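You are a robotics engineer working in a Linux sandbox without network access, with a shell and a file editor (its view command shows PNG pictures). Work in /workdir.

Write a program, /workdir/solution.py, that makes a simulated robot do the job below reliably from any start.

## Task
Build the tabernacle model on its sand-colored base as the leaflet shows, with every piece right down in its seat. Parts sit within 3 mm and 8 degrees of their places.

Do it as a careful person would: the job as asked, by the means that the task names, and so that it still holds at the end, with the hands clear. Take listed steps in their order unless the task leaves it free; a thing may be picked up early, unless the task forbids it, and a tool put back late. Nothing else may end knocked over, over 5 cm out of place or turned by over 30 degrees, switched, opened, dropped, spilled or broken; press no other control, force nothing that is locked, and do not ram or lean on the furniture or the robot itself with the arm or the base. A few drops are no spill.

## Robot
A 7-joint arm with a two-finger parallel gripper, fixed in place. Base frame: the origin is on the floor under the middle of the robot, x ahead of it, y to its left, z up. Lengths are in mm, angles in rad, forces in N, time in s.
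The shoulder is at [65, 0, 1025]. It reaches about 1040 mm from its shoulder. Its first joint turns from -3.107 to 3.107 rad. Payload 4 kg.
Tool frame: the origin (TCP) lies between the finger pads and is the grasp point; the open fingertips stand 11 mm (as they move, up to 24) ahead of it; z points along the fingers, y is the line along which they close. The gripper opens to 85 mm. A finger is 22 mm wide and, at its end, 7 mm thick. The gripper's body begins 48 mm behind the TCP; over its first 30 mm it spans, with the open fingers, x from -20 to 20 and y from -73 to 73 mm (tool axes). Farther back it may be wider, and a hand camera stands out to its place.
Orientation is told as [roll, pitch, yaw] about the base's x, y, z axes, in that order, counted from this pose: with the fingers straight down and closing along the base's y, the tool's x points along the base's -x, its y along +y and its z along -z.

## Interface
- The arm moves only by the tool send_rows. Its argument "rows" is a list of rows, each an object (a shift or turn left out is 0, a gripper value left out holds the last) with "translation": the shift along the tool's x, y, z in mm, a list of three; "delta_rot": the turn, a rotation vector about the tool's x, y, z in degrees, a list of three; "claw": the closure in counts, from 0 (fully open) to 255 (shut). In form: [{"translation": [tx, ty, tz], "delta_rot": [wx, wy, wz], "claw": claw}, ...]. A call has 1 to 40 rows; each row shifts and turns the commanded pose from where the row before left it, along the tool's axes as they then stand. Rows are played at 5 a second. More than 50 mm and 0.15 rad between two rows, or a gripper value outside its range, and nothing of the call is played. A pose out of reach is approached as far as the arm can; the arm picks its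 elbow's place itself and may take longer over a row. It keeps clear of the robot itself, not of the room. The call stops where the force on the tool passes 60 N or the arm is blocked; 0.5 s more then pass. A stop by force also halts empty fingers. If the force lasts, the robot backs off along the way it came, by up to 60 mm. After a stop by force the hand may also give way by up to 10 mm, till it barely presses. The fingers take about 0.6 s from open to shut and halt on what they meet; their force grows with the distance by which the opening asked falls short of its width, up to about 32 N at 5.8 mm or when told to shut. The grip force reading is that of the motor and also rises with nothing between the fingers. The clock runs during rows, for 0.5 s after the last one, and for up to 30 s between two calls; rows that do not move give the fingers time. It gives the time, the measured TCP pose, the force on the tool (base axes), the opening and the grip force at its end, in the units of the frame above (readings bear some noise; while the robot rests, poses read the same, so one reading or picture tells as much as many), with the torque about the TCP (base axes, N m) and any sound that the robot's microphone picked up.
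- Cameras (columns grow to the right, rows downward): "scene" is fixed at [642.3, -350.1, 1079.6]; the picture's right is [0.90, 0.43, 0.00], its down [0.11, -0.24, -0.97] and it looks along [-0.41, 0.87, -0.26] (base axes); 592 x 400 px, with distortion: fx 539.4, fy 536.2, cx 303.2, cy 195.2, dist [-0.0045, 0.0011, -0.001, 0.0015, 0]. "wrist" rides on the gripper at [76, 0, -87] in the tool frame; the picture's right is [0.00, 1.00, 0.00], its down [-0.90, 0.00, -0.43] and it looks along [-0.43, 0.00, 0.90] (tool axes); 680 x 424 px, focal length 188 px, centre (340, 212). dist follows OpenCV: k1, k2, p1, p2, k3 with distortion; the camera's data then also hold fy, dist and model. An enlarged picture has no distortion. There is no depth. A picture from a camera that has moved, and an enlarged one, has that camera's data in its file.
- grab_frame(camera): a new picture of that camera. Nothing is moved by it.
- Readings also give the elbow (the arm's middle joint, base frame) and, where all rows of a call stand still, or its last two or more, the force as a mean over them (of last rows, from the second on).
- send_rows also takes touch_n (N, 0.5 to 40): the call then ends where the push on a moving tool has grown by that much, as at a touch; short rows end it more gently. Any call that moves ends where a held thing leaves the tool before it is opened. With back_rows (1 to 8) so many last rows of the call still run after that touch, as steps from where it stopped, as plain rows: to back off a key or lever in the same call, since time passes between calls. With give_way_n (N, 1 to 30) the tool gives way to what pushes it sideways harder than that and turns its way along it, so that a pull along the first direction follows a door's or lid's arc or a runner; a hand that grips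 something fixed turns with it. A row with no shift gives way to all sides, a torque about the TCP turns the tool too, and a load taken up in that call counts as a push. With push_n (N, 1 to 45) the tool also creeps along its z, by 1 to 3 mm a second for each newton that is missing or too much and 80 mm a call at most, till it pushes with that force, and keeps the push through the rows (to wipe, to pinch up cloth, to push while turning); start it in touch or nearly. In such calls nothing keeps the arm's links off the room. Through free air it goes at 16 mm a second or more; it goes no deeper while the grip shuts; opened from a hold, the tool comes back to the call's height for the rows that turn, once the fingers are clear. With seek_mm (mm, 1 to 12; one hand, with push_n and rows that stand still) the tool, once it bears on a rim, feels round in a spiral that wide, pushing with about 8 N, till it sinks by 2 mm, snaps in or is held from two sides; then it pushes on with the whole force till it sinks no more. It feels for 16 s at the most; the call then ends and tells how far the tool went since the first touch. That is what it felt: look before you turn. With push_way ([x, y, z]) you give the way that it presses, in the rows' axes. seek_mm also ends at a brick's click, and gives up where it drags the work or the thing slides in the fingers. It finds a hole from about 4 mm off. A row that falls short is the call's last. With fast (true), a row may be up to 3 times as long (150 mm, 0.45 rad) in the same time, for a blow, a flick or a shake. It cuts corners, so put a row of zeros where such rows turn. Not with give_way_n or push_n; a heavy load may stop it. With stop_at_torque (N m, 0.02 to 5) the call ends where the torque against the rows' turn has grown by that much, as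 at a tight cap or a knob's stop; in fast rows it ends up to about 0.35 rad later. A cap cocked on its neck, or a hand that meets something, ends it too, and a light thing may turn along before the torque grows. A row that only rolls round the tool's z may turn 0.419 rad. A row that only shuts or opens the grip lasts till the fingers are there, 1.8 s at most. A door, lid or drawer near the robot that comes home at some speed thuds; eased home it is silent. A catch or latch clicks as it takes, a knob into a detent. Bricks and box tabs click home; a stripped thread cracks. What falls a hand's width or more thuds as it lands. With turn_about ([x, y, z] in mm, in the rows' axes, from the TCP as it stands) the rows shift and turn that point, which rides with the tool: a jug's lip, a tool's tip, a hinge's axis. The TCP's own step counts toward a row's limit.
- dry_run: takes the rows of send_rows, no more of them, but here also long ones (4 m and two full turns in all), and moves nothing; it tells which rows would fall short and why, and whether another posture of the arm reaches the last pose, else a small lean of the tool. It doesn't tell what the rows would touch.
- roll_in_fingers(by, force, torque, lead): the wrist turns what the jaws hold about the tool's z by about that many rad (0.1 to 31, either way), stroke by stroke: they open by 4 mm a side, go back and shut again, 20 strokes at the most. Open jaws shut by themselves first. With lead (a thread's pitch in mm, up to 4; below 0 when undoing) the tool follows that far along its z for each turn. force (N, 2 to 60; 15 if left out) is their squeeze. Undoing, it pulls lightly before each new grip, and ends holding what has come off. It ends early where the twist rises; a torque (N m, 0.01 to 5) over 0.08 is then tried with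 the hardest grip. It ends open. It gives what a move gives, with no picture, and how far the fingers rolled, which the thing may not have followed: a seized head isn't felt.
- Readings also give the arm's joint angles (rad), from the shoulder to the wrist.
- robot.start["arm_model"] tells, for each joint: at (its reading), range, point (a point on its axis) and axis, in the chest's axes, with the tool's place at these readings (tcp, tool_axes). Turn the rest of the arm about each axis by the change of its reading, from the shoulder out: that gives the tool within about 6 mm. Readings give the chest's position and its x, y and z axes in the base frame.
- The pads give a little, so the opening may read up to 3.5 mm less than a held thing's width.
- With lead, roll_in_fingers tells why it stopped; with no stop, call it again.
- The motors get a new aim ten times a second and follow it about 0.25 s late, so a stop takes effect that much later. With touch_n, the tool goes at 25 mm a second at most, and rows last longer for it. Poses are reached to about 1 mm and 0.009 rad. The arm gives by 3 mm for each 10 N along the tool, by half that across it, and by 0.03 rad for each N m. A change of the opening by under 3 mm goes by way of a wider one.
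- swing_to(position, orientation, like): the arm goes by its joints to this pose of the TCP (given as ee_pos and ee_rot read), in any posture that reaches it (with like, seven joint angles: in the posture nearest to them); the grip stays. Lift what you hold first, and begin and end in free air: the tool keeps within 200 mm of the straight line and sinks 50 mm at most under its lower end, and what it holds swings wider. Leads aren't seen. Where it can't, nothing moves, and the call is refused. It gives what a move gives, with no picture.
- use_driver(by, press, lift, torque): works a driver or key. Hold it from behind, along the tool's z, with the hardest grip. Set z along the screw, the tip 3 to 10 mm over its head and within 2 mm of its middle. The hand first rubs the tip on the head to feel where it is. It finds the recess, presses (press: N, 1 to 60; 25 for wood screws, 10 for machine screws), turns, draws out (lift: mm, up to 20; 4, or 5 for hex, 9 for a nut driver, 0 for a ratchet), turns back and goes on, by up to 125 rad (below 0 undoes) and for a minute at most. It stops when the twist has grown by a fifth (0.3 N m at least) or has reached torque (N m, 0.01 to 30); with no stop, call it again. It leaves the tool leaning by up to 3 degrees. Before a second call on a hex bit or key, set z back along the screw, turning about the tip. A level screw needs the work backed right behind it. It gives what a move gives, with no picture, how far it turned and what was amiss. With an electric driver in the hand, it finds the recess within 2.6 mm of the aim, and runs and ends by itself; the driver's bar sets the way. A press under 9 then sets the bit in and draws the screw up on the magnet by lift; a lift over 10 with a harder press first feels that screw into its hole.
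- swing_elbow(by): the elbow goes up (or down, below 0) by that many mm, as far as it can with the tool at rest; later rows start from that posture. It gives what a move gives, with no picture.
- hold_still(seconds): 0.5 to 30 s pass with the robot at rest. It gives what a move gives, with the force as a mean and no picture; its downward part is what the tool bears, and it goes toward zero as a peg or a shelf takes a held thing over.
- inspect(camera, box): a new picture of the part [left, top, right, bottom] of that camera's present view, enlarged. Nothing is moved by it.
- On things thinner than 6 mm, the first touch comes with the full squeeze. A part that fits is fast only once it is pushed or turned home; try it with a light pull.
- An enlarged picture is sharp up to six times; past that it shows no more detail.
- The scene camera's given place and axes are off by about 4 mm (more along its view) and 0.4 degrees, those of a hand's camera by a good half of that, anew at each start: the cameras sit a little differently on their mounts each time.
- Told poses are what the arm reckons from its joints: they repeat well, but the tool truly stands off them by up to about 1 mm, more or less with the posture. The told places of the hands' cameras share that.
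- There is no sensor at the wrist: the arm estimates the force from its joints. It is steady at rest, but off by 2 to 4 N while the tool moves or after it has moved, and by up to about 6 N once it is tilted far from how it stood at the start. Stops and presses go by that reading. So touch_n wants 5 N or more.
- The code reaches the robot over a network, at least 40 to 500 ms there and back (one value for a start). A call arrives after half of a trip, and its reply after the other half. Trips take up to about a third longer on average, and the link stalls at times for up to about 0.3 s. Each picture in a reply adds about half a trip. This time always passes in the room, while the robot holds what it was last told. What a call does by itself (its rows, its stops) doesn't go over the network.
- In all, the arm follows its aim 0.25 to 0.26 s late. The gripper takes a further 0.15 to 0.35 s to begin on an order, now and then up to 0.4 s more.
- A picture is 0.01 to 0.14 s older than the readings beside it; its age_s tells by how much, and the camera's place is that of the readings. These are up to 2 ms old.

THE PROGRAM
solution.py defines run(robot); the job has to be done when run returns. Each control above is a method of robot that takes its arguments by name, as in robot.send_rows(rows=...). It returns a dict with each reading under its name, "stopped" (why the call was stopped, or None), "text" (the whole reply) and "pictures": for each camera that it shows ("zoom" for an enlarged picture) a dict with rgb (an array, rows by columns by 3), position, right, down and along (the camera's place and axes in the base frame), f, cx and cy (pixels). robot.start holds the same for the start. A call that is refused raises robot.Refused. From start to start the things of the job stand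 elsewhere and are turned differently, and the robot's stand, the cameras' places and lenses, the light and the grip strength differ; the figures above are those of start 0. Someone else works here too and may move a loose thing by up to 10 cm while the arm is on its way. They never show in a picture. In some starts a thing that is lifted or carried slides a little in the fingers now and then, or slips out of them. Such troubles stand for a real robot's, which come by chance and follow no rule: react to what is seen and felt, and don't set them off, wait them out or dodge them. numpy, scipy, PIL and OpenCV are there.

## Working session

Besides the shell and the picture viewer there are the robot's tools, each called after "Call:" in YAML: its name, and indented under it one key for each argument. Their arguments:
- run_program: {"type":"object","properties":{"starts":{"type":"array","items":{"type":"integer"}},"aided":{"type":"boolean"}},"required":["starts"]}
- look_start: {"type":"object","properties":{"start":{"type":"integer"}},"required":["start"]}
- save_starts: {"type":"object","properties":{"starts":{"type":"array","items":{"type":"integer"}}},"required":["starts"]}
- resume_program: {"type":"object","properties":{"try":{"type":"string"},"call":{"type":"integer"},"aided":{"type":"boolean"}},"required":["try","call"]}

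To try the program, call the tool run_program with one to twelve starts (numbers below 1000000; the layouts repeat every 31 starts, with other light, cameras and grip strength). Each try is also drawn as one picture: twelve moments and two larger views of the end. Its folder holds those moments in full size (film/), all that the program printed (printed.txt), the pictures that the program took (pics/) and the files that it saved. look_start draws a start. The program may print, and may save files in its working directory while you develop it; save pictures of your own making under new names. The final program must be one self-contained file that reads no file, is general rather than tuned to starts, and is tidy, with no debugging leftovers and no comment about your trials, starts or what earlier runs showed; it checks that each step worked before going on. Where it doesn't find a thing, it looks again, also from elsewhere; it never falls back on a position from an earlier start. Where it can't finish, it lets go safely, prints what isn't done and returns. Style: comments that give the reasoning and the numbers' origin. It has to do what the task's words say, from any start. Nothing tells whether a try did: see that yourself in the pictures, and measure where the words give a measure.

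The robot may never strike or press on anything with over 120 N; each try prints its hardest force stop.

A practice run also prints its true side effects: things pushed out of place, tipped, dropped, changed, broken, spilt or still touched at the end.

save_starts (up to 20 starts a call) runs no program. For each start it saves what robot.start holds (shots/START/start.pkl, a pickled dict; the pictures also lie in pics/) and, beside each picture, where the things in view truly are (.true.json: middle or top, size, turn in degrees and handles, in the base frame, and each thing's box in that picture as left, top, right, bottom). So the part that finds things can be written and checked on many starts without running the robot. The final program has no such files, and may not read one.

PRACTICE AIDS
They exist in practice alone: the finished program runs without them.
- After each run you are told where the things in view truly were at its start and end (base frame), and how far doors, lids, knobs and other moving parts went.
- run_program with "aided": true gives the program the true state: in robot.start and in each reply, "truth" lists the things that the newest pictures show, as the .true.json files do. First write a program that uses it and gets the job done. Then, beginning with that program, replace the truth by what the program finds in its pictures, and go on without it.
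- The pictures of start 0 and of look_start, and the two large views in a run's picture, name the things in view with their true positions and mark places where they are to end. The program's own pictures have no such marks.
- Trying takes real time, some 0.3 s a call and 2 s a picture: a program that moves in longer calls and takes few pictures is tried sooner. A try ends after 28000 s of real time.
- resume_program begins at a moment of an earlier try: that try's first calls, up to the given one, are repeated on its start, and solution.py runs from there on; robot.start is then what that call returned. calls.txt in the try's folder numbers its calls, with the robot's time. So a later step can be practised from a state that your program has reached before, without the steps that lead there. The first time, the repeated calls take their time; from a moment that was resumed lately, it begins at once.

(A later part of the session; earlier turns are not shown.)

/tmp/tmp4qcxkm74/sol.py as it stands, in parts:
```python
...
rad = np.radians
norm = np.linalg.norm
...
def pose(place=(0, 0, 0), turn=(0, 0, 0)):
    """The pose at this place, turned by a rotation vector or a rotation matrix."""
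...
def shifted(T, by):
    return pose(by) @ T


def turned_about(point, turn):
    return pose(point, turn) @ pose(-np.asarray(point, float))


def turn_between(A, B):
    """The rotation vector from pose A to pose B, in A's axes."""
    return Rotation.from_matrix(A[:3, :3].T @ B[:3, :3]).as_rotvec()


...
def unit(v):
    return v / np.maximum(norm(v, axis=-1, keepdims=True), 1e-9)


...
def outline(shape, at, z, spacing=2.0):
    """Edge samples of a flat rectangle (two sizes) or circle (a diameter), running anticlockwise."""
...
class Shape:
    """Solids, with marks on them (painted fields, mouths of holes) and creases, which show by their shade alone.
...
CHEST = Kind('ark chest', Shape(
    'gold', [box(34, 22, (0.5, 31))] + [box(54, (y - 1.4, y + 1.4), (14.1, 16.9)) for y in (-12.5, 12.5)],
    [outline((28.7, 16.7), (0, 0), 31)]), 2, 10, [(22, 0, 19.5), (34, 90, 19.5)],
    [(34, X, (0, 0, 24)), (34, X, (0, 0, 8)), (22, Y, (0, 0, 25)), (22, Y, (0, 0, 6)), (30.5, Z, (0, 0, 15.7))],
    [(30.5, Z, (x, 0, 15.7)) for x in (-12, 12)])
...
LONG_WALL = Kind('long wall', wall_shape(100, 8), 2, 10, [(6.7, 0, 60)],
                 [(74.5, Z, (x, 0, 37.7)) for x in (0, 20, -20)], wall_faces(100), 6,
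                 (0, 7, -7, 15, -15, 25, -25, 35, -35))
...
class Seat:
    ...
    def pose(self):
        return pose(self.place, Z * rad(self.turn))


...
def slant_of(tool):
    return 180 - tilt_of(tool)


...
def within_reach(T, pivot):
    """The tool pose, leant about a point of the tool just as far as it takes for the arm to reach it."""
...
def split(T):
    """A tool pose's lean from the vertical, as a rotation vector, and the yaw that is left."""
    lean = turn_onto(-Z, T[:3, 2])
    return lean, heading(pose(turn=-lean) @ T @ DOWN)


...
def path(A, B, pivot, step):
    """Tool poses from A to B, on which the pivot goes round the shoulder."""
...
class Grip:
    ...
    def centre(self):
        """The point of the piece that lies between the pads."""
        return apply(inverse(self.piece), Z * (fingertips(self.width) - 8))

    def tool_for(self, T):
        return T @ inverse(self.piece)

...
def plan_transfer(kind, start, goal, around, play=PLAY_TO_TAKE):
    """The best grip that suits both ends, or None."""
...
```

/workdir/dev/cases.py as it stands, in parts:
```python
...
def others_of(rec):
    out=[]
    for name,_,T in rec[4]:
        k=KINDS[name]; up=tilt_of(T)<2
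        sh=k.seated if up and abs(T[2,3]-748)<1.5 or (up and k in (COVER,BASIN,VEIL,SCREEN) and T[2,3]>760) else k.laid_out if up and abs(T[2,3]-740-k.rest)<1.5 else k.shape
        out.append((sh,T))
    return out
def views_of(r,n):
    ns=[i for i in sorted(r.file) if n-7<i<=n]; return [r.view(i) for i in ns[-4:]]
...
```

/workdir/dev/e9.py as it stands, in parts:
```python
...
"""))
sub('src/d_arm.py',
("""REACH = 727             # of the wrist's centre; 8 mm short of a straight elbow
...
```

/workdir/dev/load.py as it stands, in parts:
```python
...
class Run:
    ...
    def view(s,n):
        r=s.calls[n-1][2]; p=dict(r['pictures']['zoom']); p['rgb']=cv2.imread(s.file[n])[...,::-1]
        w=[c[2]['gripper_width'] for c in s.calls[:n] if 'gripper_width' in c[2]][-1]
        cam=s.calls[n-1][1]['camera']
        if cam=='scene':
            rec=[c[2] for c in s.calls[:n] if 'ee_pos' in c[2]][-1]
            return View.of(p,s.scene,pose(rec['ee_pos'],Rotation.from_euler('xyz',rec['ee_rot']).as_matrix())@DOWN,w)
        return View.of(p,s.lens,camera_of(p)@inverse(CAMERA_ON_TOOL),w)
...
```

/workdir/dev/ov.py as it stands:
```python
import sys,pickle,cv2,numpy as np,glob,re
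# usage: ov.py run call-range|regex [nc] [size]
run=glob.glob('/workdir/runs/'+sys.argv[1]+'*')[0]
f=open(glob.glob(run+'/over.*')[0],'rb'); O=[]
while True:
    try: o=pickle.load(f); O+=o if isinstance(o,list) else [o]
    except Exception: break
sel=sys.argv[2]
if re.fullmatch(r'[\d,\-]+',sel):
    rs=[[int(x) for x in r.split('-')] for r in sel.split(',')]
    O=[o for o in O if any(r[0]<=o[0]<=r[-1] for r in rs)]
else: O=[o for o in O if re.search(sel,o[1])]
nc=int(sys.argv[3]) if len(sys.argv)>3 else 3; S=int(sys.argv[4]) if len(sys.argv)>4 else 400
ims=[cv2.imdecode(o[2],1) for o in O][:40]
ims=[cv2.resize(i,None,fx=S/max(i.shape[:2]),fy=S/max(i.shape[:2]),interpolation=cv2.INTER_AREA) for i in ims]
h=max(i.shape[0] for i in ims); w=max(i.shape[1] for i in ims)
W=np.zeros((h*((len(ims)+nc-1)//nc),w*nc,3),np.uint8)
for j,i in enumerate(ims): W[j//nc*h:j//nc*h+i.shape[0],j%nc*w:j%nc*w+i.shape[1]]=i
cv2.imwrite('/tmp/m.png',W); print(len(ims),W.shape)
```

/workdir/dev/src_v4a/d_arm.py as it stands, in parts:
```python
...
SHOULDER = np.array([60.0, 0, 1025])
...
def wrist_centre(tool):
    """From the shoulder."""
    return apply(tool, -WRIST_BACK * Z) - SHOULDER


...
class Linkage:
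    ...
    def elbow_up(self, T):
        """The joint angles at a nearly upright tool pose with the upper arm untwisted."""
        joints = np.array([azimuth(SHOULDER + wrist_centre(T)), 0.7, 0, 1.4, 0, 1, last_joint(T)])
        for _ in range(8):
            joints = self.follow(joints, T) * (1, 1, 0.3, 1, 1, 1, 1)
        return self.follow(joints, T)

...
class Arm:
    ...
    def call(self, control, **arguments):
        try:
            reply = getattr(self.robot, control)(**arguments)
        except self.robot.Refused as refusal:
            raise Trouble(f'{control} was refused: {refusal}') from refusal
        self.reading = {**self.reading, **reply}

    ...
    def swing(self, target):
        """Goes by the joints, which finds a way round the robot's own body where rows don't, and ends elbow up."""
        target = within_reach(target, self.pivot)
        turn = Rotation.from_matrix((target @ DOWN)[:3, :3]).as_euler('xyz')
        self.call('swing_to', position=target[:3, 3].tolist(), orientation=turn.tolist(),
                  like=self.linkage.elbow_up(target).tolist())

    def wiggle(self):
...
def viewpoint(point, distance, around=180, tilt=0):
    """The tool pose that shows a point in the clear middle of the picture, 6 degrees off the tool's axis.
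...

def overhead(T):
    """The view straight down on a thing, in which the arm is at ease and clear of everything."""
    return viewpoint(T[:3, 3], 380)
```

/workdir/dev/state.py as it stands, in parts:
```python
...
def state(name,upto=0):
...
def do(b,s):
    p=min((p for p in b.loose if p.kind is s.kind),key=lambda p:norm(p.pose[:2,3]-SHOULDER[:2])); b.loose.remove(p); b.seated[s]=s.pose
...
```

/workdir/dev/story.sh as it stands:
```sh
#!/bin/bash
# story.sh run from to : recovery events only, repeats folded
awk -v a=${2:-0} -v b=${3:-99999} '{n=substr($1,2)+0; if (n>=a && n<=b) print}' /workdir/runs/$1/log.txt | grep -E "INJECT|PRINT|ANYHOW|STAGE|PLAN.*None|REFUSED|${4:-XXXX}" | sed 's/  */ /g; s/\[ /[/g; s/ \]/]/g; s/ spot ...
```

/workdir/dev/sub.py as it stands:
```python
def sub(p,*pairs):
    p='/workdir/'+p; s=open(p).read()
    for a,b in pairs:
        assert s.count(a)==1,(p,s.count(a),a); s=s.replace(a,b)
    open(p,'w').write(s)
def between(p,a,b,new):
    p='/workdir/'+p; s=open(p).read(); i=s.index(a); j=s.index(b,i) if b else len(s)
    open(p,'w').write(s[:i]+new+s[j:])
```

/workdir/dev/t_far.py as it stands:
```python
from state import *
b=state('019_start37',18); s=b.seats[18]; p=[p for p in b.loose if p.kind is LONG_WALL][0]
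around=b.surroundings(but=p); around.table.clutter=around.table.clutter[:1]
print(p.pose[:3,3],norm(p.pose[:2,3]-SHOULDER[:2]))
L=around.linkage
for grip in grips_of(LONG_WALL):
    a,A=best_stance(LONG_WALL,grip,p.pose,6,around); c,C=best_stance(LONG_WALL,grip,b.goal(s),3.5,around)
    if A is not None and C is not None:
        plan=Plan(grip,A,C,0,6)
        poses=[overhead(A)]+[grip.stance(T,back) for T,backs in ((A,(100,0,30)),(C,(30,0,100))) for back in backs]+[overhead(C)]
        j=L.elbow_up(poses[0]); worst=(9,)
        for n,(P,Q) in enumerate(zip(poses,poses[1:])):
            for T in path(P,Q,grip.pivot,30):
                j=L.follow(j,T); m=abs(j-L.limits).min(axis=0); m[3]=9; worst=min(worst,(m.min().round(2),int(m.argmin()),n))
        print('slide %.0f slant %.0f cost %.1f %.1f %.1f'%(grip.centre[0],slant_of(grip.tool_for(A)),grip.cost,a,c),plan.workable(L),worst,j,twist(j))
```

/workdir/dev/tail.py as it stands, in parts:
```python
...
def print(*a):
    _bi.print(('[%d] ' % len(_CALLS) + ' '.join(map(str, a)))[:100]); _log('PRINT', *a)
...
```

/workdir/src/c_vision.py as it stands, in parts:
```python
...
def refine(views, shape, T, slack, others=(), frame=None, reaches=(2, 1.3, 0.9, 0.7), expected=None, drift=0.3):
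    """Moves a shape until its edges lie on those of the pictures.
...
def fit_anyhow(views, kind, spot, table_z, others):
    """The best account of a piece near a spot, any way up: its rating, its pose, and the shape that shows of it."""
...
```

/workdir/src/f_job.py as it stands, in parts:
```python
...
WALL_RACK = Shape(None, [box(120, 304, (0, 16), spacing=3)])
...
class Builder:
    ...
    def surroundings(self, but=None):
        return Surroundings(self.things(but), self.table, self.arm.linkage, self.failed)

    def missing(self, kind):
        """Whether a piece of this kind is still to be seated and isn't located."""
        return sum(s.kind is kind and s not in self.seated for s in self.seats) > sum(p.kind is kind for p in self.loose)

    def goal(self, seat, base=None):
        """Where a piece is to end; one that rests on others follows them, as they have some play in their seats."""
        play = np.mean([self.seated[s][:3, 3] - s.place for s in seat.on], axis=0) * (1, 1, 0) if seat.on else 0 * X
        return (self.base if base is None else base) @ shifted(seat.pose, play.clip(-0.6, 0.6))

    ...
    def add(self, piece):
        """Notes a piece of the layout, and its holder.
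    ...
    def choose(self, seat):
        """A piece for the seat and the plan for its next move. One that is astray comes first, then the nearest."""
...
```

View /tmp/m.png

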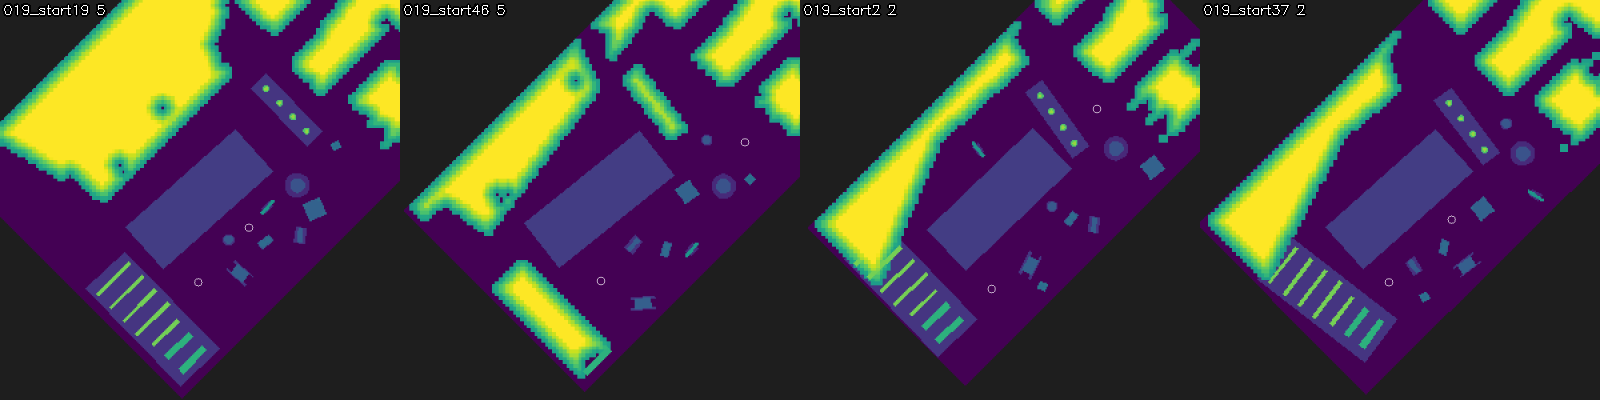

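```bash
cd /workdir/dev; python3 - <<'E'
from sub import *
between('src/d_arm.py','def overhead(T):',None,'''def overhead(T):
    """The view straight down on a thing, or as near it as the arm is at ease. There it is clear of everything."""
    out = (T[:3, 3] - SHOULDER) * (1, 1, 0)
    return viewpoint(T[:3, 3] - unit(out) * max(0, norm(out) - 640), 380)
''')
sub('src/d_arm.py',("""        self.call('swing_to', position=target[:3, 3].tolist(), orientation=turn.tolist(),
                  like=self.linkage.elbow_up(target).tolist())
""","""        for _ in range(3):      # its search for a way may fail at one time and succeed at the next
            with contextlib.suppress(Trouble):
                return self.call('swing_to', position=target[:3, 3].tolist(), orientation=turn.tolist(),
                                 like=self.linkage.elbow_up(target).tolist())
"""))
E
python3 t_far.py; python3 -c "
from load import *
T=overhead(pose((900,0,740))); print(T[:3,3],norm(wrist_centre(T)))"
```

```text
[228.07 812.   746.23] 829.2098216596013
slide -0 slant 38 cost 2.3 16.8 0.4 True (np.float64(0.44), 5, 0) [ 1.09  0.61  0.05  1.02 -0.03  1.51  0.02] 0.025968921335430606
slide 0 slant 45 cost 2.7 11.8 1.2 True (np.float64(0.45), 5, 0) [ 1.09  0.61  0.03  1.02 -0.02  1.51  0.01] 0.01768452444191445
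slide 7 slant 38 cost 3.6 15.5 0.9 True (np.float64(0.45), 5, 0) [ 1.09  0.61  0.04  1.02 -0.02  1.51  0.02] 0.02435993551804748
slide -7 slant 38 cost 3.6 18.2 0.4 True (np.float64(0.44), 5, 0) [ 1.1   0.61  0.05  1.02 -0.03  1.51  0.02] 0.027616658137713506
slide 7 slant 45 cost 4.0 10.7 3.0 True (np.float64(0.45), 5, 0) [ 1.09  0.61  0.03  1.02 -0.02  1.51  0.01] 0.015942566604048206
slide -7 slant 45 cost 4.0 13.0 0.6 True (np.float64(0.45), 5, 0) [ 1.09  0.61  0.03  1.02 -0.02  1.51  0.01] 0.01935885132335361
slide 15 slant 38 cost 4.2 14.0 2.7 True (np.float64(0.19), 5, 5) [ 1.02  0.62 -0.1   1.02  0.06  1.51 -0.04] 0.058025177031001546
slide 15 slant 45 cost 4.6 9.5 3.7 False (np.float64(0.05), 5, 5) [ 1.03  0.62 -0.09  1.02  0.05  1.51 -0.03] 0.049912564620013526
slide -15 slant 45 cost 4.6 14.4 0.6 True (np.float64(0.45), 5, 0) [ 1.09  0.61  0.04  1.02 -0.02  1.51  0.02] 0.021323301679145264
slide 35 slant 30 cost 4.8 17.3 4.3 True (np.float64(0.26), 5, 5) [ 1.03  0.62 -0.09  1.02  0.05  1.51 -0.03] 0.05198650826030357
slide 25 slant 38 cost 4.8 12.4 3.3 True (np.float64(0.15), 5, 5) [ 1.02  0.62 -0.1   1.02  0.06  1.51 -0.04] 0.05919473011864937
slide -25 slant 45 cost 5.2 16.3 0.5 True (np.float64(0.45), 5, 0) [ 1.09  0.61  0.04  1.02 -0.02  1.51  0.02] 0.02386097565828642
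slide 35 slant 38 cost 5.2 10.8 5.5 False (np.float64(0.09), 5, 5) [ 1.02  0.62 -0.1   1.02  0.06  1.51 -0.04] 0.05908184736434628
slide -0 slant 45 cost 5.4 12.3 1.1 True (np.float64(0.46), 5, 0) [ 0.99  0.62 -0.17  1.02  0.1   1.51 -0.06] 0.10088242511669952
slide -35 slant 30 cost 6.6 17.8 4.6 True (np.float64(0.24), 5, 5) [ 1.21  0.61  0.28  1.03 -0.16  1.52  0.11] 0.15932180339924812
slide 7 slant 45 cost 6.7 13.5 0.6 True (np.float64(0.46), 5, 0) [ 0.99  0.62 -0.17  1.02  0.1   1.51 -0.06] 0.09989562357084018
slide -7 slant 45 cost 6.7 11.2 2.8 True (np.float64(0.46), 5, 0) [ 0.99  0.62 -0.18  1.02  0.1   1.51 -0.06] 0.10191804972962018
slide 15 slant 45 cost 7.3 15.0 0.6 True (np.float64(0.47), 5, 0) [ 0.99  0.62 -0.17  1.02  0.1   1.51 -0.06] 0.0988240666471497
slide -15 slant 45 cost 7.3 10.0 7.6 False (np.float64(0.04), 5, 5) [ 1.19  0.61  0.24  1.03 -0.14  1.51  0.09] 0.13930509923447432
slide 25 slant 45 cost 7.9 16.9 0.6 True (np.float64(0.47), 5, 0) [ 0.99  0.62 -0.17  1.02  0.1   1.51 -0.06] 0.09756267184790116
[ 663.92   -0.   1031.52] 681.6068740672725
```

```bash
cd /workdir/dev; ls ../runs | grep -E "^01[5-9]" | tr '\n' ' '; cat > t_all.py <<'E'
from state import *
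import os
done=set()
for d in sorted(glob.glob('/workdir/runs/01[5-9]_start*'),reverse=True):
    n=os.path.basename(d); lay=int(n.split('start')[1])%31
    if lay in done or lay%2!=int(sys.argv[1]): continue
    try: b=state(n)
    except Exception as e: continue
    if any(b.missing(s.kind) for s in b.seats): continue
    done.add(lay); out=[]; b.table.clutter=b.table.clutter[:1]
    for s in b.seats:
        try: p,plan=b.choose(s)
        except Trouble: out.append(s.kind.name+' NONE'); do(b,s); continue
        g=plan.grip; le=[np.degrees(norm(turn_between(g.tool_for(T),within_reach(g.tool_for(T),g.pivot)))) for T in (plan.start,plan.goal)]
        if plan.cost>7 or plan.staging or plan.play<5: out.append('%s r%.0f c%.0f sl%.0f x%.0f lean %.1f/%.1f%s%s'%(s.kind.name,norm(p.pose[:2,3]-SHOULDER[:2]),plan.cost,slant_of(g.tool_for(plan.start)),g.centre[0],*le,' STAGE'*plan.staging,' TIGHT'*(plan.play<5)))
        b.loose.remove(p); b.seated[s]=s.pose
    print(lay,'far %.0f'%norm(p.pose[:2,3]-SHOULDER[:2]),'|',' | '.join(out),flush=True)
E
(python3 t_all.py 0 > /tmp/a0 & python3 t_all.py 1 > /tmp/a1; wait); echo; cat /tmp/a0 /tmp/a1 | sort -n
```

```text
015_start9 016_start0 017_start11 017_start7 017_start9 018_start1 018_start12 018_start13 018_start14 018_start15 018_start3 018_start5 018_start6 019_start0 019_start10 019_start16 019_start17 019_start18 019_start19 019_start2 019_start36 019_start37 019_start4 019_start46 019_start8 
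0 far 734 | 
1 far 781 | 
2 far 773 | 
3 far 747 | bread table r506 c7 sl0 x0 lean 0.0/0.0
4 far 634 | 
5 far 692 | 
6 far 829 | long wall r829 c16 sl45 x0 lean 4.8/0.0
7 far 786 | 
8 far 640 | 
9 far 749 | 
10 far 722 | 
11 far 812 | 
12 far 631 | bread table r338 c7 sl0 x0 lean 0.0/0.0
13 far 717 | 
14 far 744 | 
16 far 602 | 
17 far 807 | 
18 far 803 | 
19 far 763 | 
```

```bash
cd /workdir/dev; cat > t_far2.py <<'E'
from state import *
for n in sys.argv[1:]:
    b=state(n,18); s=b.seats[18]; p=[p for p in b.loose if p.kind is LONG_WALL][0]; b.table.clutter=b.table.clutter[:1]
    out=(p.pose[:3,3]-SHOULDER)*(1,1,0); r0=norm(out); out=unit(out); P0=p.pose; H0=b.holders[WALL_RACK]
    res=[]
    for r in (800,815,830,845,860,880):
        p.pose=shifted(P0,out*(r-r0)); b.holders[WALL_RACK]=shifted(H0,out*(r-r0))
        plan=plan_transfer(LONG_WALL,p.pose,b.goal(s),b.surroundings(but=p))
        if not plan: res.append('%d none'%r); continue
        g=plan.grip; le=np.degrees(norm(turn_between(g.tool_for(plan.start),within_reach(g.tool_for(plan.start),g.pivot))))
        res.append('%d sl%.0f x%.0f l%.1f'%(r,slant_of(g.tool_for(plan.start)),g.centre[0],le))
    print(n,'r0 %.0f angle %.0f'%(r0,np.degrees(np.arcsin(abs(P0[:3,0]@out)))),' | '.join(res),flush=True)
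E
(python3 t_far2.py 019_start37 017_start11 019_start17 019_start18 018_start1 019_start2 > /tmp/a0 & python3 t_far2.py 017_start7 019_start19 017_start9 018_start3 018_start14 019_start0 019_start4 019_start16 > /tmp/a1; wait); cat /tmp/a0 /tmp/a1
```

```text
019_start37 r0 829 angle 26 800 sl38 x-0 l1.5 | 815 sl45 x0 l2.7 | 830 sl45 x0 l4.9 | 845 none | 860 none | 880 none
017_start11 r0 812 angle 37 800 sl30 x-0 l0.0 | 815 sl38 x-0 l0.0 | 830 sl38 x-0 l0.4 | 845 sl45 x0 l0.7 | 860 sl45 x0 l2.9 | 880 sl45 x35 l3.8
019_start17 r0 807 angle 38 800 sl30 x-0 l0.0 | 815 sl30 x-0 l0.4 | 830 sl38 x-0 l0.0 | 845 sl45 x0 l0.0 | 860 sl45 x0 l2.2 | 880 sl45 x35 l2.9
019_start18 r0 803 angle 29 800 sl38 x-0 l0.0 | 815 sl45 x0 l0.9 | 830 sl45 x0 l3.1 | 845 sl45 x0 l5.3 | 860 none | 880 none
018_start1 r0 781 angle 27 800 sl38 x-0 l0.9 | 815 sl45 x0 l2.0 | 830 sl45 x0 l4.2 | 845 sl45 x15 l5.9 | 860 none | 880 none
019_start2 r0 773 angle 37 800 sl30 x-0 l0.0 | 815 sl30 x-0 l0.6 | 830 sl38 x-0 l0.0 | 845 sl45 x0 l0.2 | 860 sl45 x0 l2.5 | 880 sl45 x35 l3.2
017_start7 r0 786 angle 21 800 sl45 x0 l3.1 | 815 sl45 x0 l5.3 | 830 none | 845 none | 860 none | 880 none
019_start19 r0 763 angle 32 800 sl30 x-0 l0.4 | 815 sl38 x-0 l0.3 | 830 sl45 x0 l1.0 | 845 sl45 x0 l3.2 | 860 sl45 x0 l5.5 | 880 none
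017_start9 r0 749 angle 29 800 sl38 x-0 l0.1 | 815 sl45 x0 l1.0 | 830 sl45 x0 l3.2 | 845 sl45 x25 l4.5 | 860 none | 880 none
018_start3 r0 747 angle 32 800 sl30 x-0 l0.6 | 815 sl38 x-0 l0.6 | 830 sl45 x0 l1.2 | 845 sl45 x15 l2.7 | 860 sl45 x35 l4.0 | 880 none
018_start14 r0 744 angle 27 800 sl38 x-0 l0.7 | 815 sl45 x0 l1.8 | 830 sl45 x15 l3.4 | 845 sl45 x25 l5.2 | 860 none | 880 none
019_start0 r0 734 angle 34 800 sl30 x-0 l0.0 | 815 sl38 x-0 l0.0 | 830 sl45 x0 l0.0 | 845 sl45 x0 l2.3 | 860 sl45 x25 l3.2 | 880 sl45 x35 l5.5
019_start4 r0 634 angle 28 800 sl38 x-0 l0.5 | 815 sl45 x0 l1.6 | 830 sl45 x15 l3.2 | 845 sl45 x35 l4.7 | 860 none | 880 none
019_start16 r0 602 angle 23 800 sl45 x0 l2.0 | 815 sl45 x0 l4.2 | 830 sl45 x15 l5.9 | 845 none | 860 none | 880 none
```

```bash
cd /workdir/dev; cat > t_far3.py <<'E'
from state import *
for n in sys.argv[1:]:
    b=state(n,18); s=b.seats[18]; p=[p for p in b.loose if p.kind is LONG_WALL][0]; b.table.clutter=b.table.clutter[norm((b.table.clutter-p.pose[:3,3])[:,:2],axis=1)>200]
    out=(p.pose[:3,3]-SHOULDER)*(1,1,0); r0=norm(out); out=unit(out); P0=p.pose; H0=b.holders[WALL_RACK]
    res=[]
    for r in (830,845,860,880):
        p.pose=shifted(P0,out*(r-r0)); b.holders[WALL_RACK]=shifted(H0,out*(r-r0))
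        try: plan=b.choose(s)[1]
        except Trouble: res.append('%d none'%r); continue
        g=plan.grip; le=np.degrees(norm(turn_between(g.tool_for(plan.start),within_reach(g.tool_for(plan.start),g.pivot))))
        res.append('%d sl%.0f w%g c%s l%.1f%s'%(r,slant_of(g.tool_for(plan.start)),g.width,g.centre.round(),le,' ->%s'%plan.goal[2,:3].round(1) if plan.staging else ''))
    print(n,'r0 %.0f angle %.0f'%(r0,np.degrees(np.arcsin(abs(P0[:3,0]@out)))),' | '.join(res),flush=True)
E
(python3 t_far3.py 019_start37 019_start16 > /tmp/a0 & python3 t_far3.py 017_start7 019_start18 > /tmp/a1; wait); cat /tmp/a0 /tmp/a1
```

```text
019_start37 r0 829 angle 26 830 sl45 w6.7 c[ 0.  0. 73.] l4.9 | 845 sl45 w6.7 c[35.  0. 73.] l5.9 ->[0. 0. 1.] | 860 none | 880 none
019_start16 r0 602 angle 23 830 sl45 w6.7 c[15.  0. 73.] l5.9 | 845 none | 860 none | 880 none
017_start7 r0 786 angle 21 830 none | 845 none | 860 none | 880 none
019_start18 r0 803 angle 29 830 sl45 w6.7 c[ 0.  0. 73.] l3.1 | 845 sl45 w6.7 c[ 0.  0. 73.] l5.3 | 860 sl45 w6.7 c[-46.   0.  41.] l6.0 ->[0. 0. 1.] | 880 none
```

```bash
cd /workdir/dev; ./story.sh 019_start18 0 140 "match|CHECK|held"; python3 ov.py 019_start18 50-125 6 260
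```

```text
[19] match veil 0.73 [91.78 594.2 745.89 -0.29 0.37 136.7] moved [4.47 5.3] t0.5
[20] match door screen 0.71 [120.82 624.5 745.88 -0.32 0.28 136.4] moved [3.18 7.9] t0.5
[21] match laver basin 0.70 [483.7 268.86 744.01 0.04 0.07 -0.5] moved [-2.29 5.9] t0.1
[22] match ark chest 0.37 [323.89 449.73 740.02 0.25 0.31 158.8] moved [-1.2 -1.4] t0.2
[22] match ark cover 0.82 [324.11 449.95 739.85 0.09 -0.22 158.6] moved [-0.91 -1.1] t0.1
[22] match lampstand 0.39 [322.21 453.42 740.04 0.08 0.25 162.1] moved [-4.67 -0.9] t0.2
[22] match bread table 0.39 [326.08 451.54 740.04 -0.32 0.26 165.5] moved [0.59 -0.3] t0.1
[22] match incense altar 0.36 [334. 450.96 740.02 0.06 0.16 69.2] moved [8.19 -1.5] t0.1
[22] match bread table 0.72 [268.88 498.31 739.85 0.28 0.35 154.5] moved [0.17 -0.6] t0.1
[22] match incense altar 0.46 [275.73 496.32 740. 0.09 0.15 60.5] moved [6.4 -2.9] t0.1
[23] match lampstand 0.80 [306.39 398.51 740.01 0.2 0.34 118.4] moved [0.56 2.0] t0.2
[23] match incense altar 0.42 [305.15 398.14 740.07 0.07 -0.22 28.5] moved [0.78 4.6] t0.1
[25] match ark chest 0.84 [310.19 305.44 739.79 0.06 0.67 166.5] moved [0.21 0.5] t0.3
[26] match laver foot 0.69 [470.49 180.53 739.96 -0.18 -0.01 12.0] moved [-0.17 0.5] t0.1
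[26] match bronze altar 0.80 [386.67 255.68 739.71 -0.4 0.09 65.0] moved [-3.65 -18.8] t0.2
[27] match pillar 0.31 [527.78 331.79 746.01 0. -0.05 -1.6] moved [7.65 -41.2] t0.2
[29] match pillar 0.80 [566. 349.44 746.04 -0.05 0.07 7.0] moved [-7.65 8.8] t0.1
[30] match pillar 0.83 [595.86 381.62 746.04 -0.04 0.04 -7.7] moved [-9.2 7.7] t0.2
[34] match ark chest 0.91 [309.74 306. 739.56 0.2 0.89 166.4] moved [-0.45 0.5] t0.3
[38] INJECT ark chest 26 39
[58] ANYHOW ark chest 0.77 mid [366.47 509.74 771.5] up [-0. 0. -1.]
[58] PLAN ark chest None t0.0
[58] STAGE slants 45 33 up [-0. 0. -1.] [0. -0.98 -0.2] centre [0. -3.54 4.4] to [387.47 338.31 757.0]
[61] match ark chest 0.87 [365.16 512.61 787.53 39.47 -175.53 -0.4] moved [-1.32 2.8] t0.2
[68] held ark chest 0.85 329 dfoot [0.07 0.36 -1.9] drot [0.11 -0.21 -0.0] nv 2 t1.4
[72] PLAN ark chest None t0.0
[72] STAGE slants 42 60 up [0. -0.98 -0.2] [0. 0. 1.] centre [0. -4.33 26.5] to [189.47 512.74 739.5]
[76] match ark chest 0.83 [387.92 339.56 756.5 -101.85 0.16 -0.0] moved [0.45 1.2] t0.2
[84] held ark chest 0.60 421 dfoot [-1.5 0.43 -0.3] drot [0.11 -1.32 -0.1] nv 2 t1.5
[90] REFUSED swing_to it found no way there; nothing moved
[90] PRINT ark chest: swing_to was refused: it found no way there; nothing moved
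[93] REFUSED swing_to it found no way there; nothing moved
[93] PRINT ark chest: swing_to was refused: it found no way there; nothing moved
[101] match ark chest 0.82 [188.56 512.05 739.21 0.08 0.07 135.5] moved [-0.91 -0.6] t0.3
[108] held ark chest 0.70 529 dfoot [0.06 0.17 0.2] drot [0.1 0.05 -0.1] nv 2 t1.6
[119] CHECK ark chest True 0.74 274 t0.8
[121] match ark cover 0.88 [325.13 450.51 739.65 0.09 -0.09 -20.8] moved [1.02 0.5] t0.2
[128] held ark cover 0.77 286 dfoot [0.03 0.37 0.] drot [0.04 -0. -0.0] nv 2 t1.3
[132] held ark cover 0.76 288 dfoot [0.01 0.04 -0.0] drot [0.07 0.01 -0.1] nv 2 t1.2
[136] held ark cover 0.74 289 dfoot [0.04 0.09 -0.0] drot [0.03 0.03 -0.0] nv 2 t1.1
23 (1040, 1560, 3)
```

View /tmp/m.png

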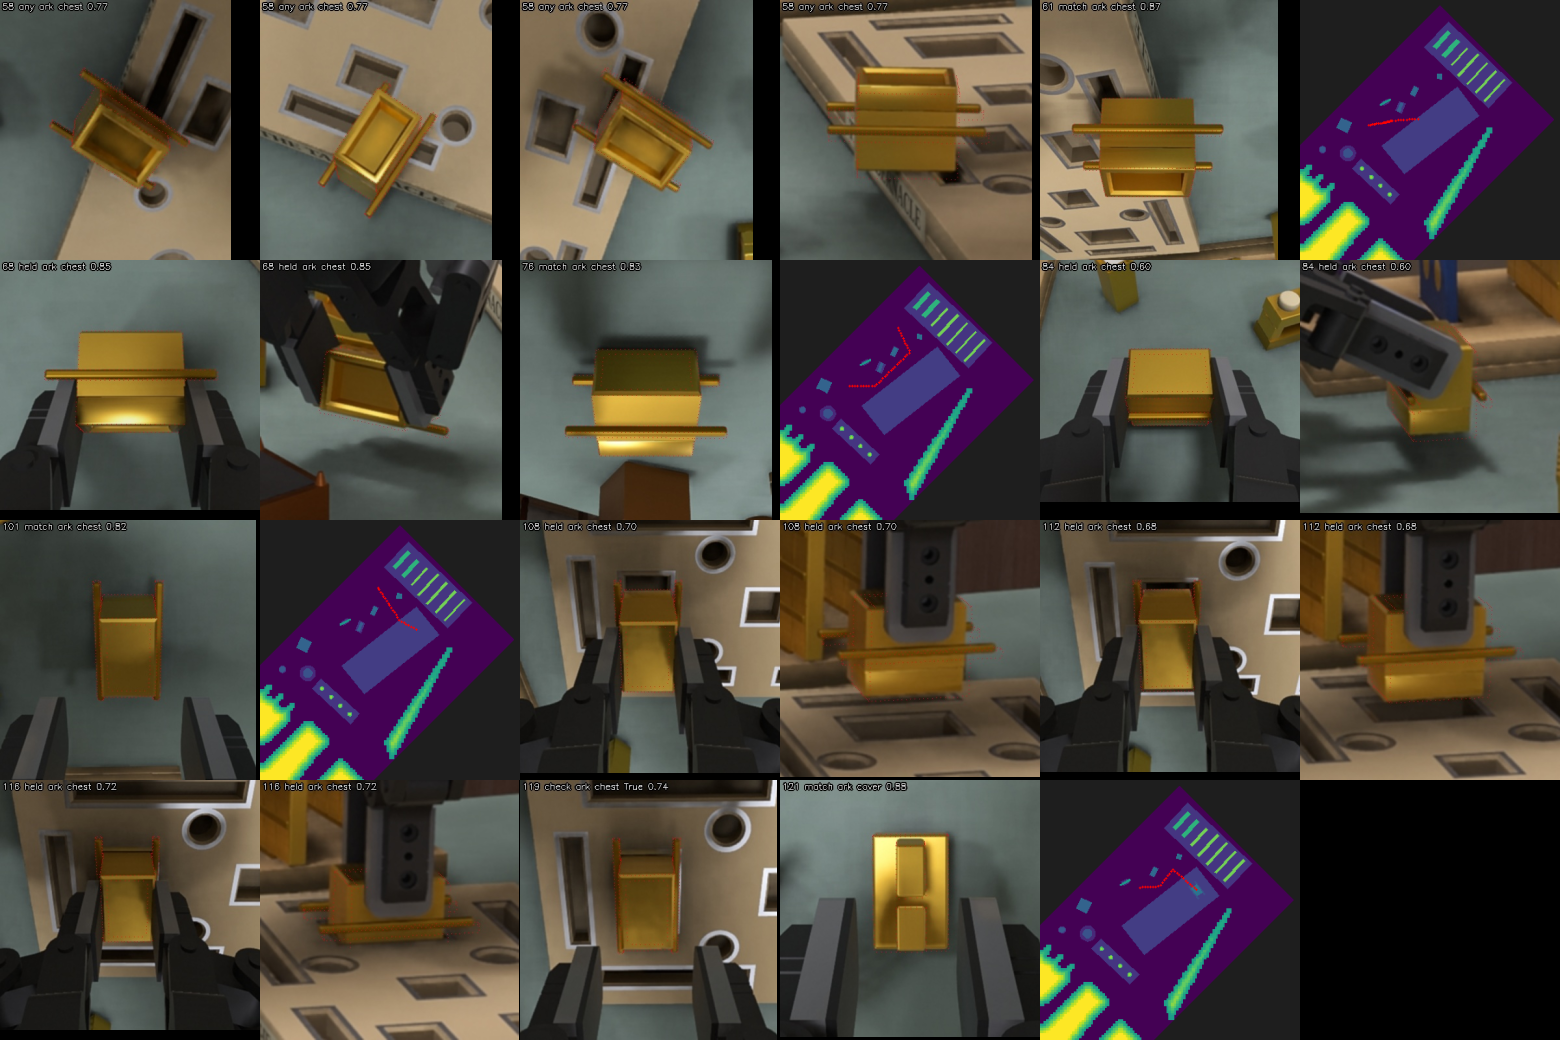

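```bash
cd /workdir/dev; grep -H "ANYHOW ark chest" ../runs/01[6-9]*/log.txt | sed 's/  */ /g; s/.*runs.//; s/ spot.*//' | head -30; cat > t_mouth.py <<'E'
from cases import *
MOUTH=Shape('gold',CHEST.shape.solids,[outline((28.7,16.7),(0,0),31,1.0)],only_marks=True)
FLIP=turned_about((0,0,15.75),X*np.pi)
def ev(views,T,others=()):
    out=[]
    for P in (T,T@FLIP):
        out.append(' '.join('%.2f/%d'%(f.support,f.count) for f in [refine([v],MOUTH,P,(0.4,0.4,0.4,0.5,0.5,0.5),others,reaches=(1,0.7)) for v in views]))
    return ' || '.join(out)
for d in sorted(glob.glob('/workdir/runs/01[7-9]_start*')):
    n=os.path.basename(d); r=Run(n)
    for m in re.finditer(r'\[(\d+)\] +match ark chest (0\.[6-9]\d) \[(.*?)\]',r.log):
        v=[float(x) for x in m.group(3).split()]; T=pose(v[:3],rad(v[3:])); c=int(m.group(1))
        print(n,c,m.group(2),'up %.1f'%T[2,2],ev([r.view(c)],T))
    if os.path.exists(d+'/any.seq'):
        for rec in seq(d+'/any.seq'):
            if rec[1]=='ark chest':
                V=views_of(r,rec[0]); sc,T,sh=fit_anyhow(V,CHEST,rec[2],rec[3],others_of(rec)); print(n,rec[0],'ANY %.2f'%sc,T[2,:3],ev(V,T))
E
python3 t_mouth.py 2>&1 | tail -80
```

```text
017_start9/log.txt:[55] ANYHOW ark chest 0.80 mid [165.62 445.69 753.7 ] up [ 0. -0. 1.]
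018_start12/log.txt:[52] ANYHOW ark chest 0.81 mid [307.38 382.33 772.15] up [ 0. 0. -1.]
018_start12/log.txt:[89] ANYHOW ark chest 0.84 mid [460.04 132.64 753.99] up [-0. -0. -1.]
018_start12/log.txt:[189] ANYHOW ark chest 0.81 mid [487.79 171.1 752.74] up [0. 0.98 0.21]
018_start6/log.txt:[53] ANYHOW ark chest 0.20 mid [267.12 450.21 758.45] up [ 1. 0. -0.]
018_start6/log.txt:[69] ANYHOW ark chest 0.22 mid [266.23 458.63 755.54] up [-1. 0. -0.]
018_start6/log.txt:[85] ANYHOW ark chest 0.21 mid [268.33 451.21 758.56] up [ 1. 0. -0.]
018_start6/log.txt:[101] ANYHOW ark chest 0.22 mid [266.21 458.37 755.72] up [-1. 0. -0.]
018_start6/log.txt:[117] ANYHOW ark chest 0.20 mid [266.7 450.9 758.85] up [1. 0. 0.]
018_start6/log.txt:[133] ANYHOW ark chest 0.20 mid [266.72 451.43 758.37] up [1. 0. 0.]
018_start6/log.txt:[149] ANYHOW ark chest 0.19 mid [265.79 451.59 762.04] up [-1. 0. 0.]
018_start6/log.txt:[165] ANYHOW ark chest 0.20 mid [263.13 444.39 755.15] up [ 1. -0. -0.]
018_start6/log.txt:[181] ANYHOW ark chest 0.19 mid [265.73 443.11 756.3 ] up [-1. 0. -0.]
018_start6/log.txt:[197] ANYHOW ark chest 0.21 mid [268.64 451.46 754.49] up [ 1. 0. -0.]
018_start6/log.txt:[213] ANYHOW ark chest 0.20 mid [267.29 452.36 758.55] up [ 1. -0. -0.]
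018_start6/log.txt:[229] ANYHOW ark chest 0.20 mid [267.14 451.06 759.17] up [ 1. -0. -0.]
019_start18/log.txt:[58] ANYHOW ark chest 0.77 mid [366.47 509.74 771.57] up [-0. 0. -1.]
019_start36/log.txt:[61] ANYHOW ark chest 0.81 mid [205.55 327.23 755.41] up [-0. -0. 1.]
019_start4/log.txt:[53] ANYHOW ark chest 0.84 mid [443.2 104.21 754.42] up [0. 0. 1.]
017_start11 20 0.75 up 1.0 0.84/92 || 0.00/0
017_start11 37 0.85 up 1.0 0.80/92 || 0.00/0
017_start7 25 0.77 up 1.0 0.89/92 || 0.00/0
017_start7 33 0.89 up 1.0 0.85/92 || 0.00/0
017_start9 22 0.73 up 1.0 0.71/92 || 0.00/0
017_start9 57 0.89 up 1.0 0.82/92 || 0.00/0
017_start9 55 ANY 0.83 [ 0. -0.  1.] 0.91/92 0.72/92 0.75/92 0.86/92 || 0.00/0 0.00/0 0.00/0 0.00/0
018_start1 20 0.82 up 1.0 0.62/92 || 0.00/0
018_start1 49 0.85 up 1.0 0.86/92 || 0.00/0
018_start12 22 0.80 up 1.0 0.94/92 || 0.00/0
018_start12 31 0.89 up 1.0 0.80/92 || 0.00/0
018_start12 54 0.88 up -1.0 0.00/0 || 0.89/92
018_start12 91 0.89 up -1.0 0.00/0 || 0.56/92
018_start12 104 0.80 up -0.2 0.99/92 || 0.00/0
018_start12 117 0.93 up -0.2 0.98/92 || 0.00/0
018_start12 131 0.93 up -0.2 1.00/92 || 0.00/0
018_start12 144 0.93 up -0.2 1.00/92 || 0.00/0
018_start12 157 0.92 up -0.2 0.99/92 || 0.00/0
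018_start12 170 0.92 up -0.2 0.99/92 || 0.00/0
018_start12 191 0.91 up 0.2 0.93/92 || 0.00/0
018_start12 204 0.90 up 1.0 0.88/92 || 0.00/0
018_start12 52 ANY 0.81 [ 0.  0. -1.] 0.00/0 0.00/0 0.00/0 0.00/0 || 0.84/92 0.75/92 0.76/92 0.88/92
018_start12 89 ANY 0.86 [ 0. -0.  1.] 0.79/92 0.77/92 0.84/92 0.51/92 || 0.00/0 0.00/0 0.00/0 0.00/0
018_start12 189 ANY 0.81 [0.   0.98 0.21] 0.00/0 0.79/92 0.80/92 0.84/92 || 0.00/0 0.00/0 0.00/0 0.00/0
018_start13 23 0.81 up 1.0 0.60/92 || 0.00/0
018_start13 30 0.88 up 1.0 0.79/92 || 0.00/0
018_start14 19 0.80 up 1.0 0.85/92 || 0.00/0
018_start14 31 0.87 up 1.0 0.76/92 || 0.00/0
018_start15 21 0.73 up 1.0 0.72/92 || 0.00/0
018_start15 60 0.87 up 1.0 0.82/92 || 0.00/0
018_start3 21 0.75 up 1.0 0.68/92 || 0.00/0
018_start3 28 0.84 up 1.0 0.69/92 || 0.00/0
018_start5 23 0.74 up 1.0 0.50/92 || 0.00/0
018_start5 30 0.89 up 1.0 0.84/92 || 0.00/0
018_start6 22 0.78 up 1.0 0.89/92 || 0.00/0
018_start6 31 0.87 up 1.0 0.89/92 || 0.00/0
018_start6 53 ANY 0.18 [1. 0. 0.] 0.00/0 0.27/92 0.00/92 0.23/92 || 0.00/92 0.00/0 0.00/0 0.00/0
018_start6 69 ANY 0.19 [-1. -0.  0.] 0.14/92 0.00/0 0.00/0 0.00/0 || 0.00/0 0.32/92 0.00/92 0.24/92
018_start6 85 ANY 0.18 [ 1. -0. -0.] 0.24/92 0.30/92 0.00/0 0.48/92 || 0.00/0 0.00/0 0.00/92 0.00/0
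018_start6 101 ANY 0.20 [ 1. -0.  0.] 0.00/0 0.00/92 0.00/0 0.25/92 || 0.92/92 0.00/0 0.00/0 0.00/0
018_start6 117 ANY 0.20 [ 1. -0.  0.] 0.08/92 0.14/92 0.00/0 0.38/92 || 0.00/0 0.00/0 0.11/92 0.00/0
018_start6 133 ANY 0.20 [-1.  0. -0.] 0.80/92 0.00/0 0.00/0 0.00/0 || 0.00/0 0.00/92 0.00/0 0.14/92
018_start6 149 ANY 0.19 [-1.  0.  0.] 0.14/92 0.00/0 0.00/0 0.00/0 || 0.00/0 0.33/92 0.00/92 0.25/92
018_start6 165 ANY 0.21 [-0.  1. -0.] 0.95/92 0.00/0 0.00/0 0.00/0 || 0.00/0 0.00/92 0.00/0 0.10/92
018_start6 181 ANY 0.19 [-1. -0.  0.] 0.12/92 0.00/0 0.00/0 0.00/0 || 0.00/0 0.26/92 0.00/92 0.26/92
018_start6 197 ANY 0.19 [1. 0. 0.] 0.12/92 0.28/92 0.00/0 0.27/92 || 0.00/0 0.00/0 0.01/92 0.00/0
018_start6 213 ANY 0.21 [-1.  0. -0.] 0.95/92 0.00/0 0.00/0 0.00/0 || 0.00/0 0.00/92 0.00/0 0.21/92
018_start6 229 ANY 0.19 [-1.  0. -0.] 0.59/92 0.00/0 0.00/0 0.00/0 || 0.00/0 0.00/92 0.00/0 0.20/92
019_start0 25 0.81 up 1.0 0.84/92 || 0.00/0
019_start0 35 0.90 up 1.0 0.78/92 || 0.00/0
019_start10 25 0.75 up 1.0 0.59/92 || 0.00/0
019_start10 36 0.88 up 1.0 0.87/92 || 0.00/0
019_start16 27 0.86 up 1.0 0.76/92 || 0.00/0
019_start16 36 0.90 up 1.0 0.85/92 || 0.00/0
019_start17 27 0.78 up 1.0 0.84/92 || 0.00/0
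019_start17 39 0.89 up 1.0 0.80/92 || 0.00/0
019_start18 25 0.84 up 1.0 0.77/92 || 0.00/0
019_start18 34 0.91 up 1.0 0.81/92 || 0.00/0
019_start18 61 0.87 up -1.0 0.00/0 || 0.91/92
019_start18 76 0.83 up -0.2 0.36/92 || 0.00/0
019_start18 101 0.82 up 1.0 0.19/92 || 0.00/0
019_start18 58 ANY 0.77 [-0.  0.  1.] 0.78/92 0.75/92 0.83/92 0.94/92 || 0.00/0 0.00/0 0.00/0 0.00/0
019_start19 26 0.86 up 1.0 0.78/92 || 0.00/0
019_start19 74 0.88 up 1.0 0.83/92 || 0.00/0
019_start2 24 0.80 up 1.0 0.90/92 || 0.00/0
019_start2 52 0.87 up 1.0 0.82/92 || 0.00/0
019_start36 26 0.79 up 1.0 0.54/92 || 0.00/0
019_start36 37 0.90 up 1.0 0.84/92 || 0.00/0
019_start36 63 0.90 up 1.0 0.78/92 || 0.00/0
019_start36 61 ANY 0.82 [-0. -0.  1.] 0.80/92 0.82/92 0.81/92 0.70/92 || 0.00/0 0.00/0 0.00/0 0.00/0
019_start37 25 0.78 up 1.0 0.86/92 || 0.00/0
019_start37 45 0.88 up 1.0 0.91/92 || 0.00/0
019_start4 22 0.83 up 1.0 0.78/92 || 0.00/0
019_start4 32 0.88 up 1.0 0.82/92 || 0.00/0
019_start4 55 0.89 up 1.0 0.78/92 || 0.00/0
019_start4 53 ANY 0.84 [-0. -0.  1.] 0.84/92 0.78/92 0.73/92 0.77/92 || 0.00/0 0.00/0 0.00/0 0.00/0
019_start46 26 0.73 up 1.0 0.84/92 || 0.00/0
019_start46 82 0.87 up 1.0 0.85/92 || 0.00/0
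019_start8 23 0.80 up 1.0 0.86/92 || 0.00/0
019_start8 34 0.90 up 1.0 0.77/92 || 0.00/0
```

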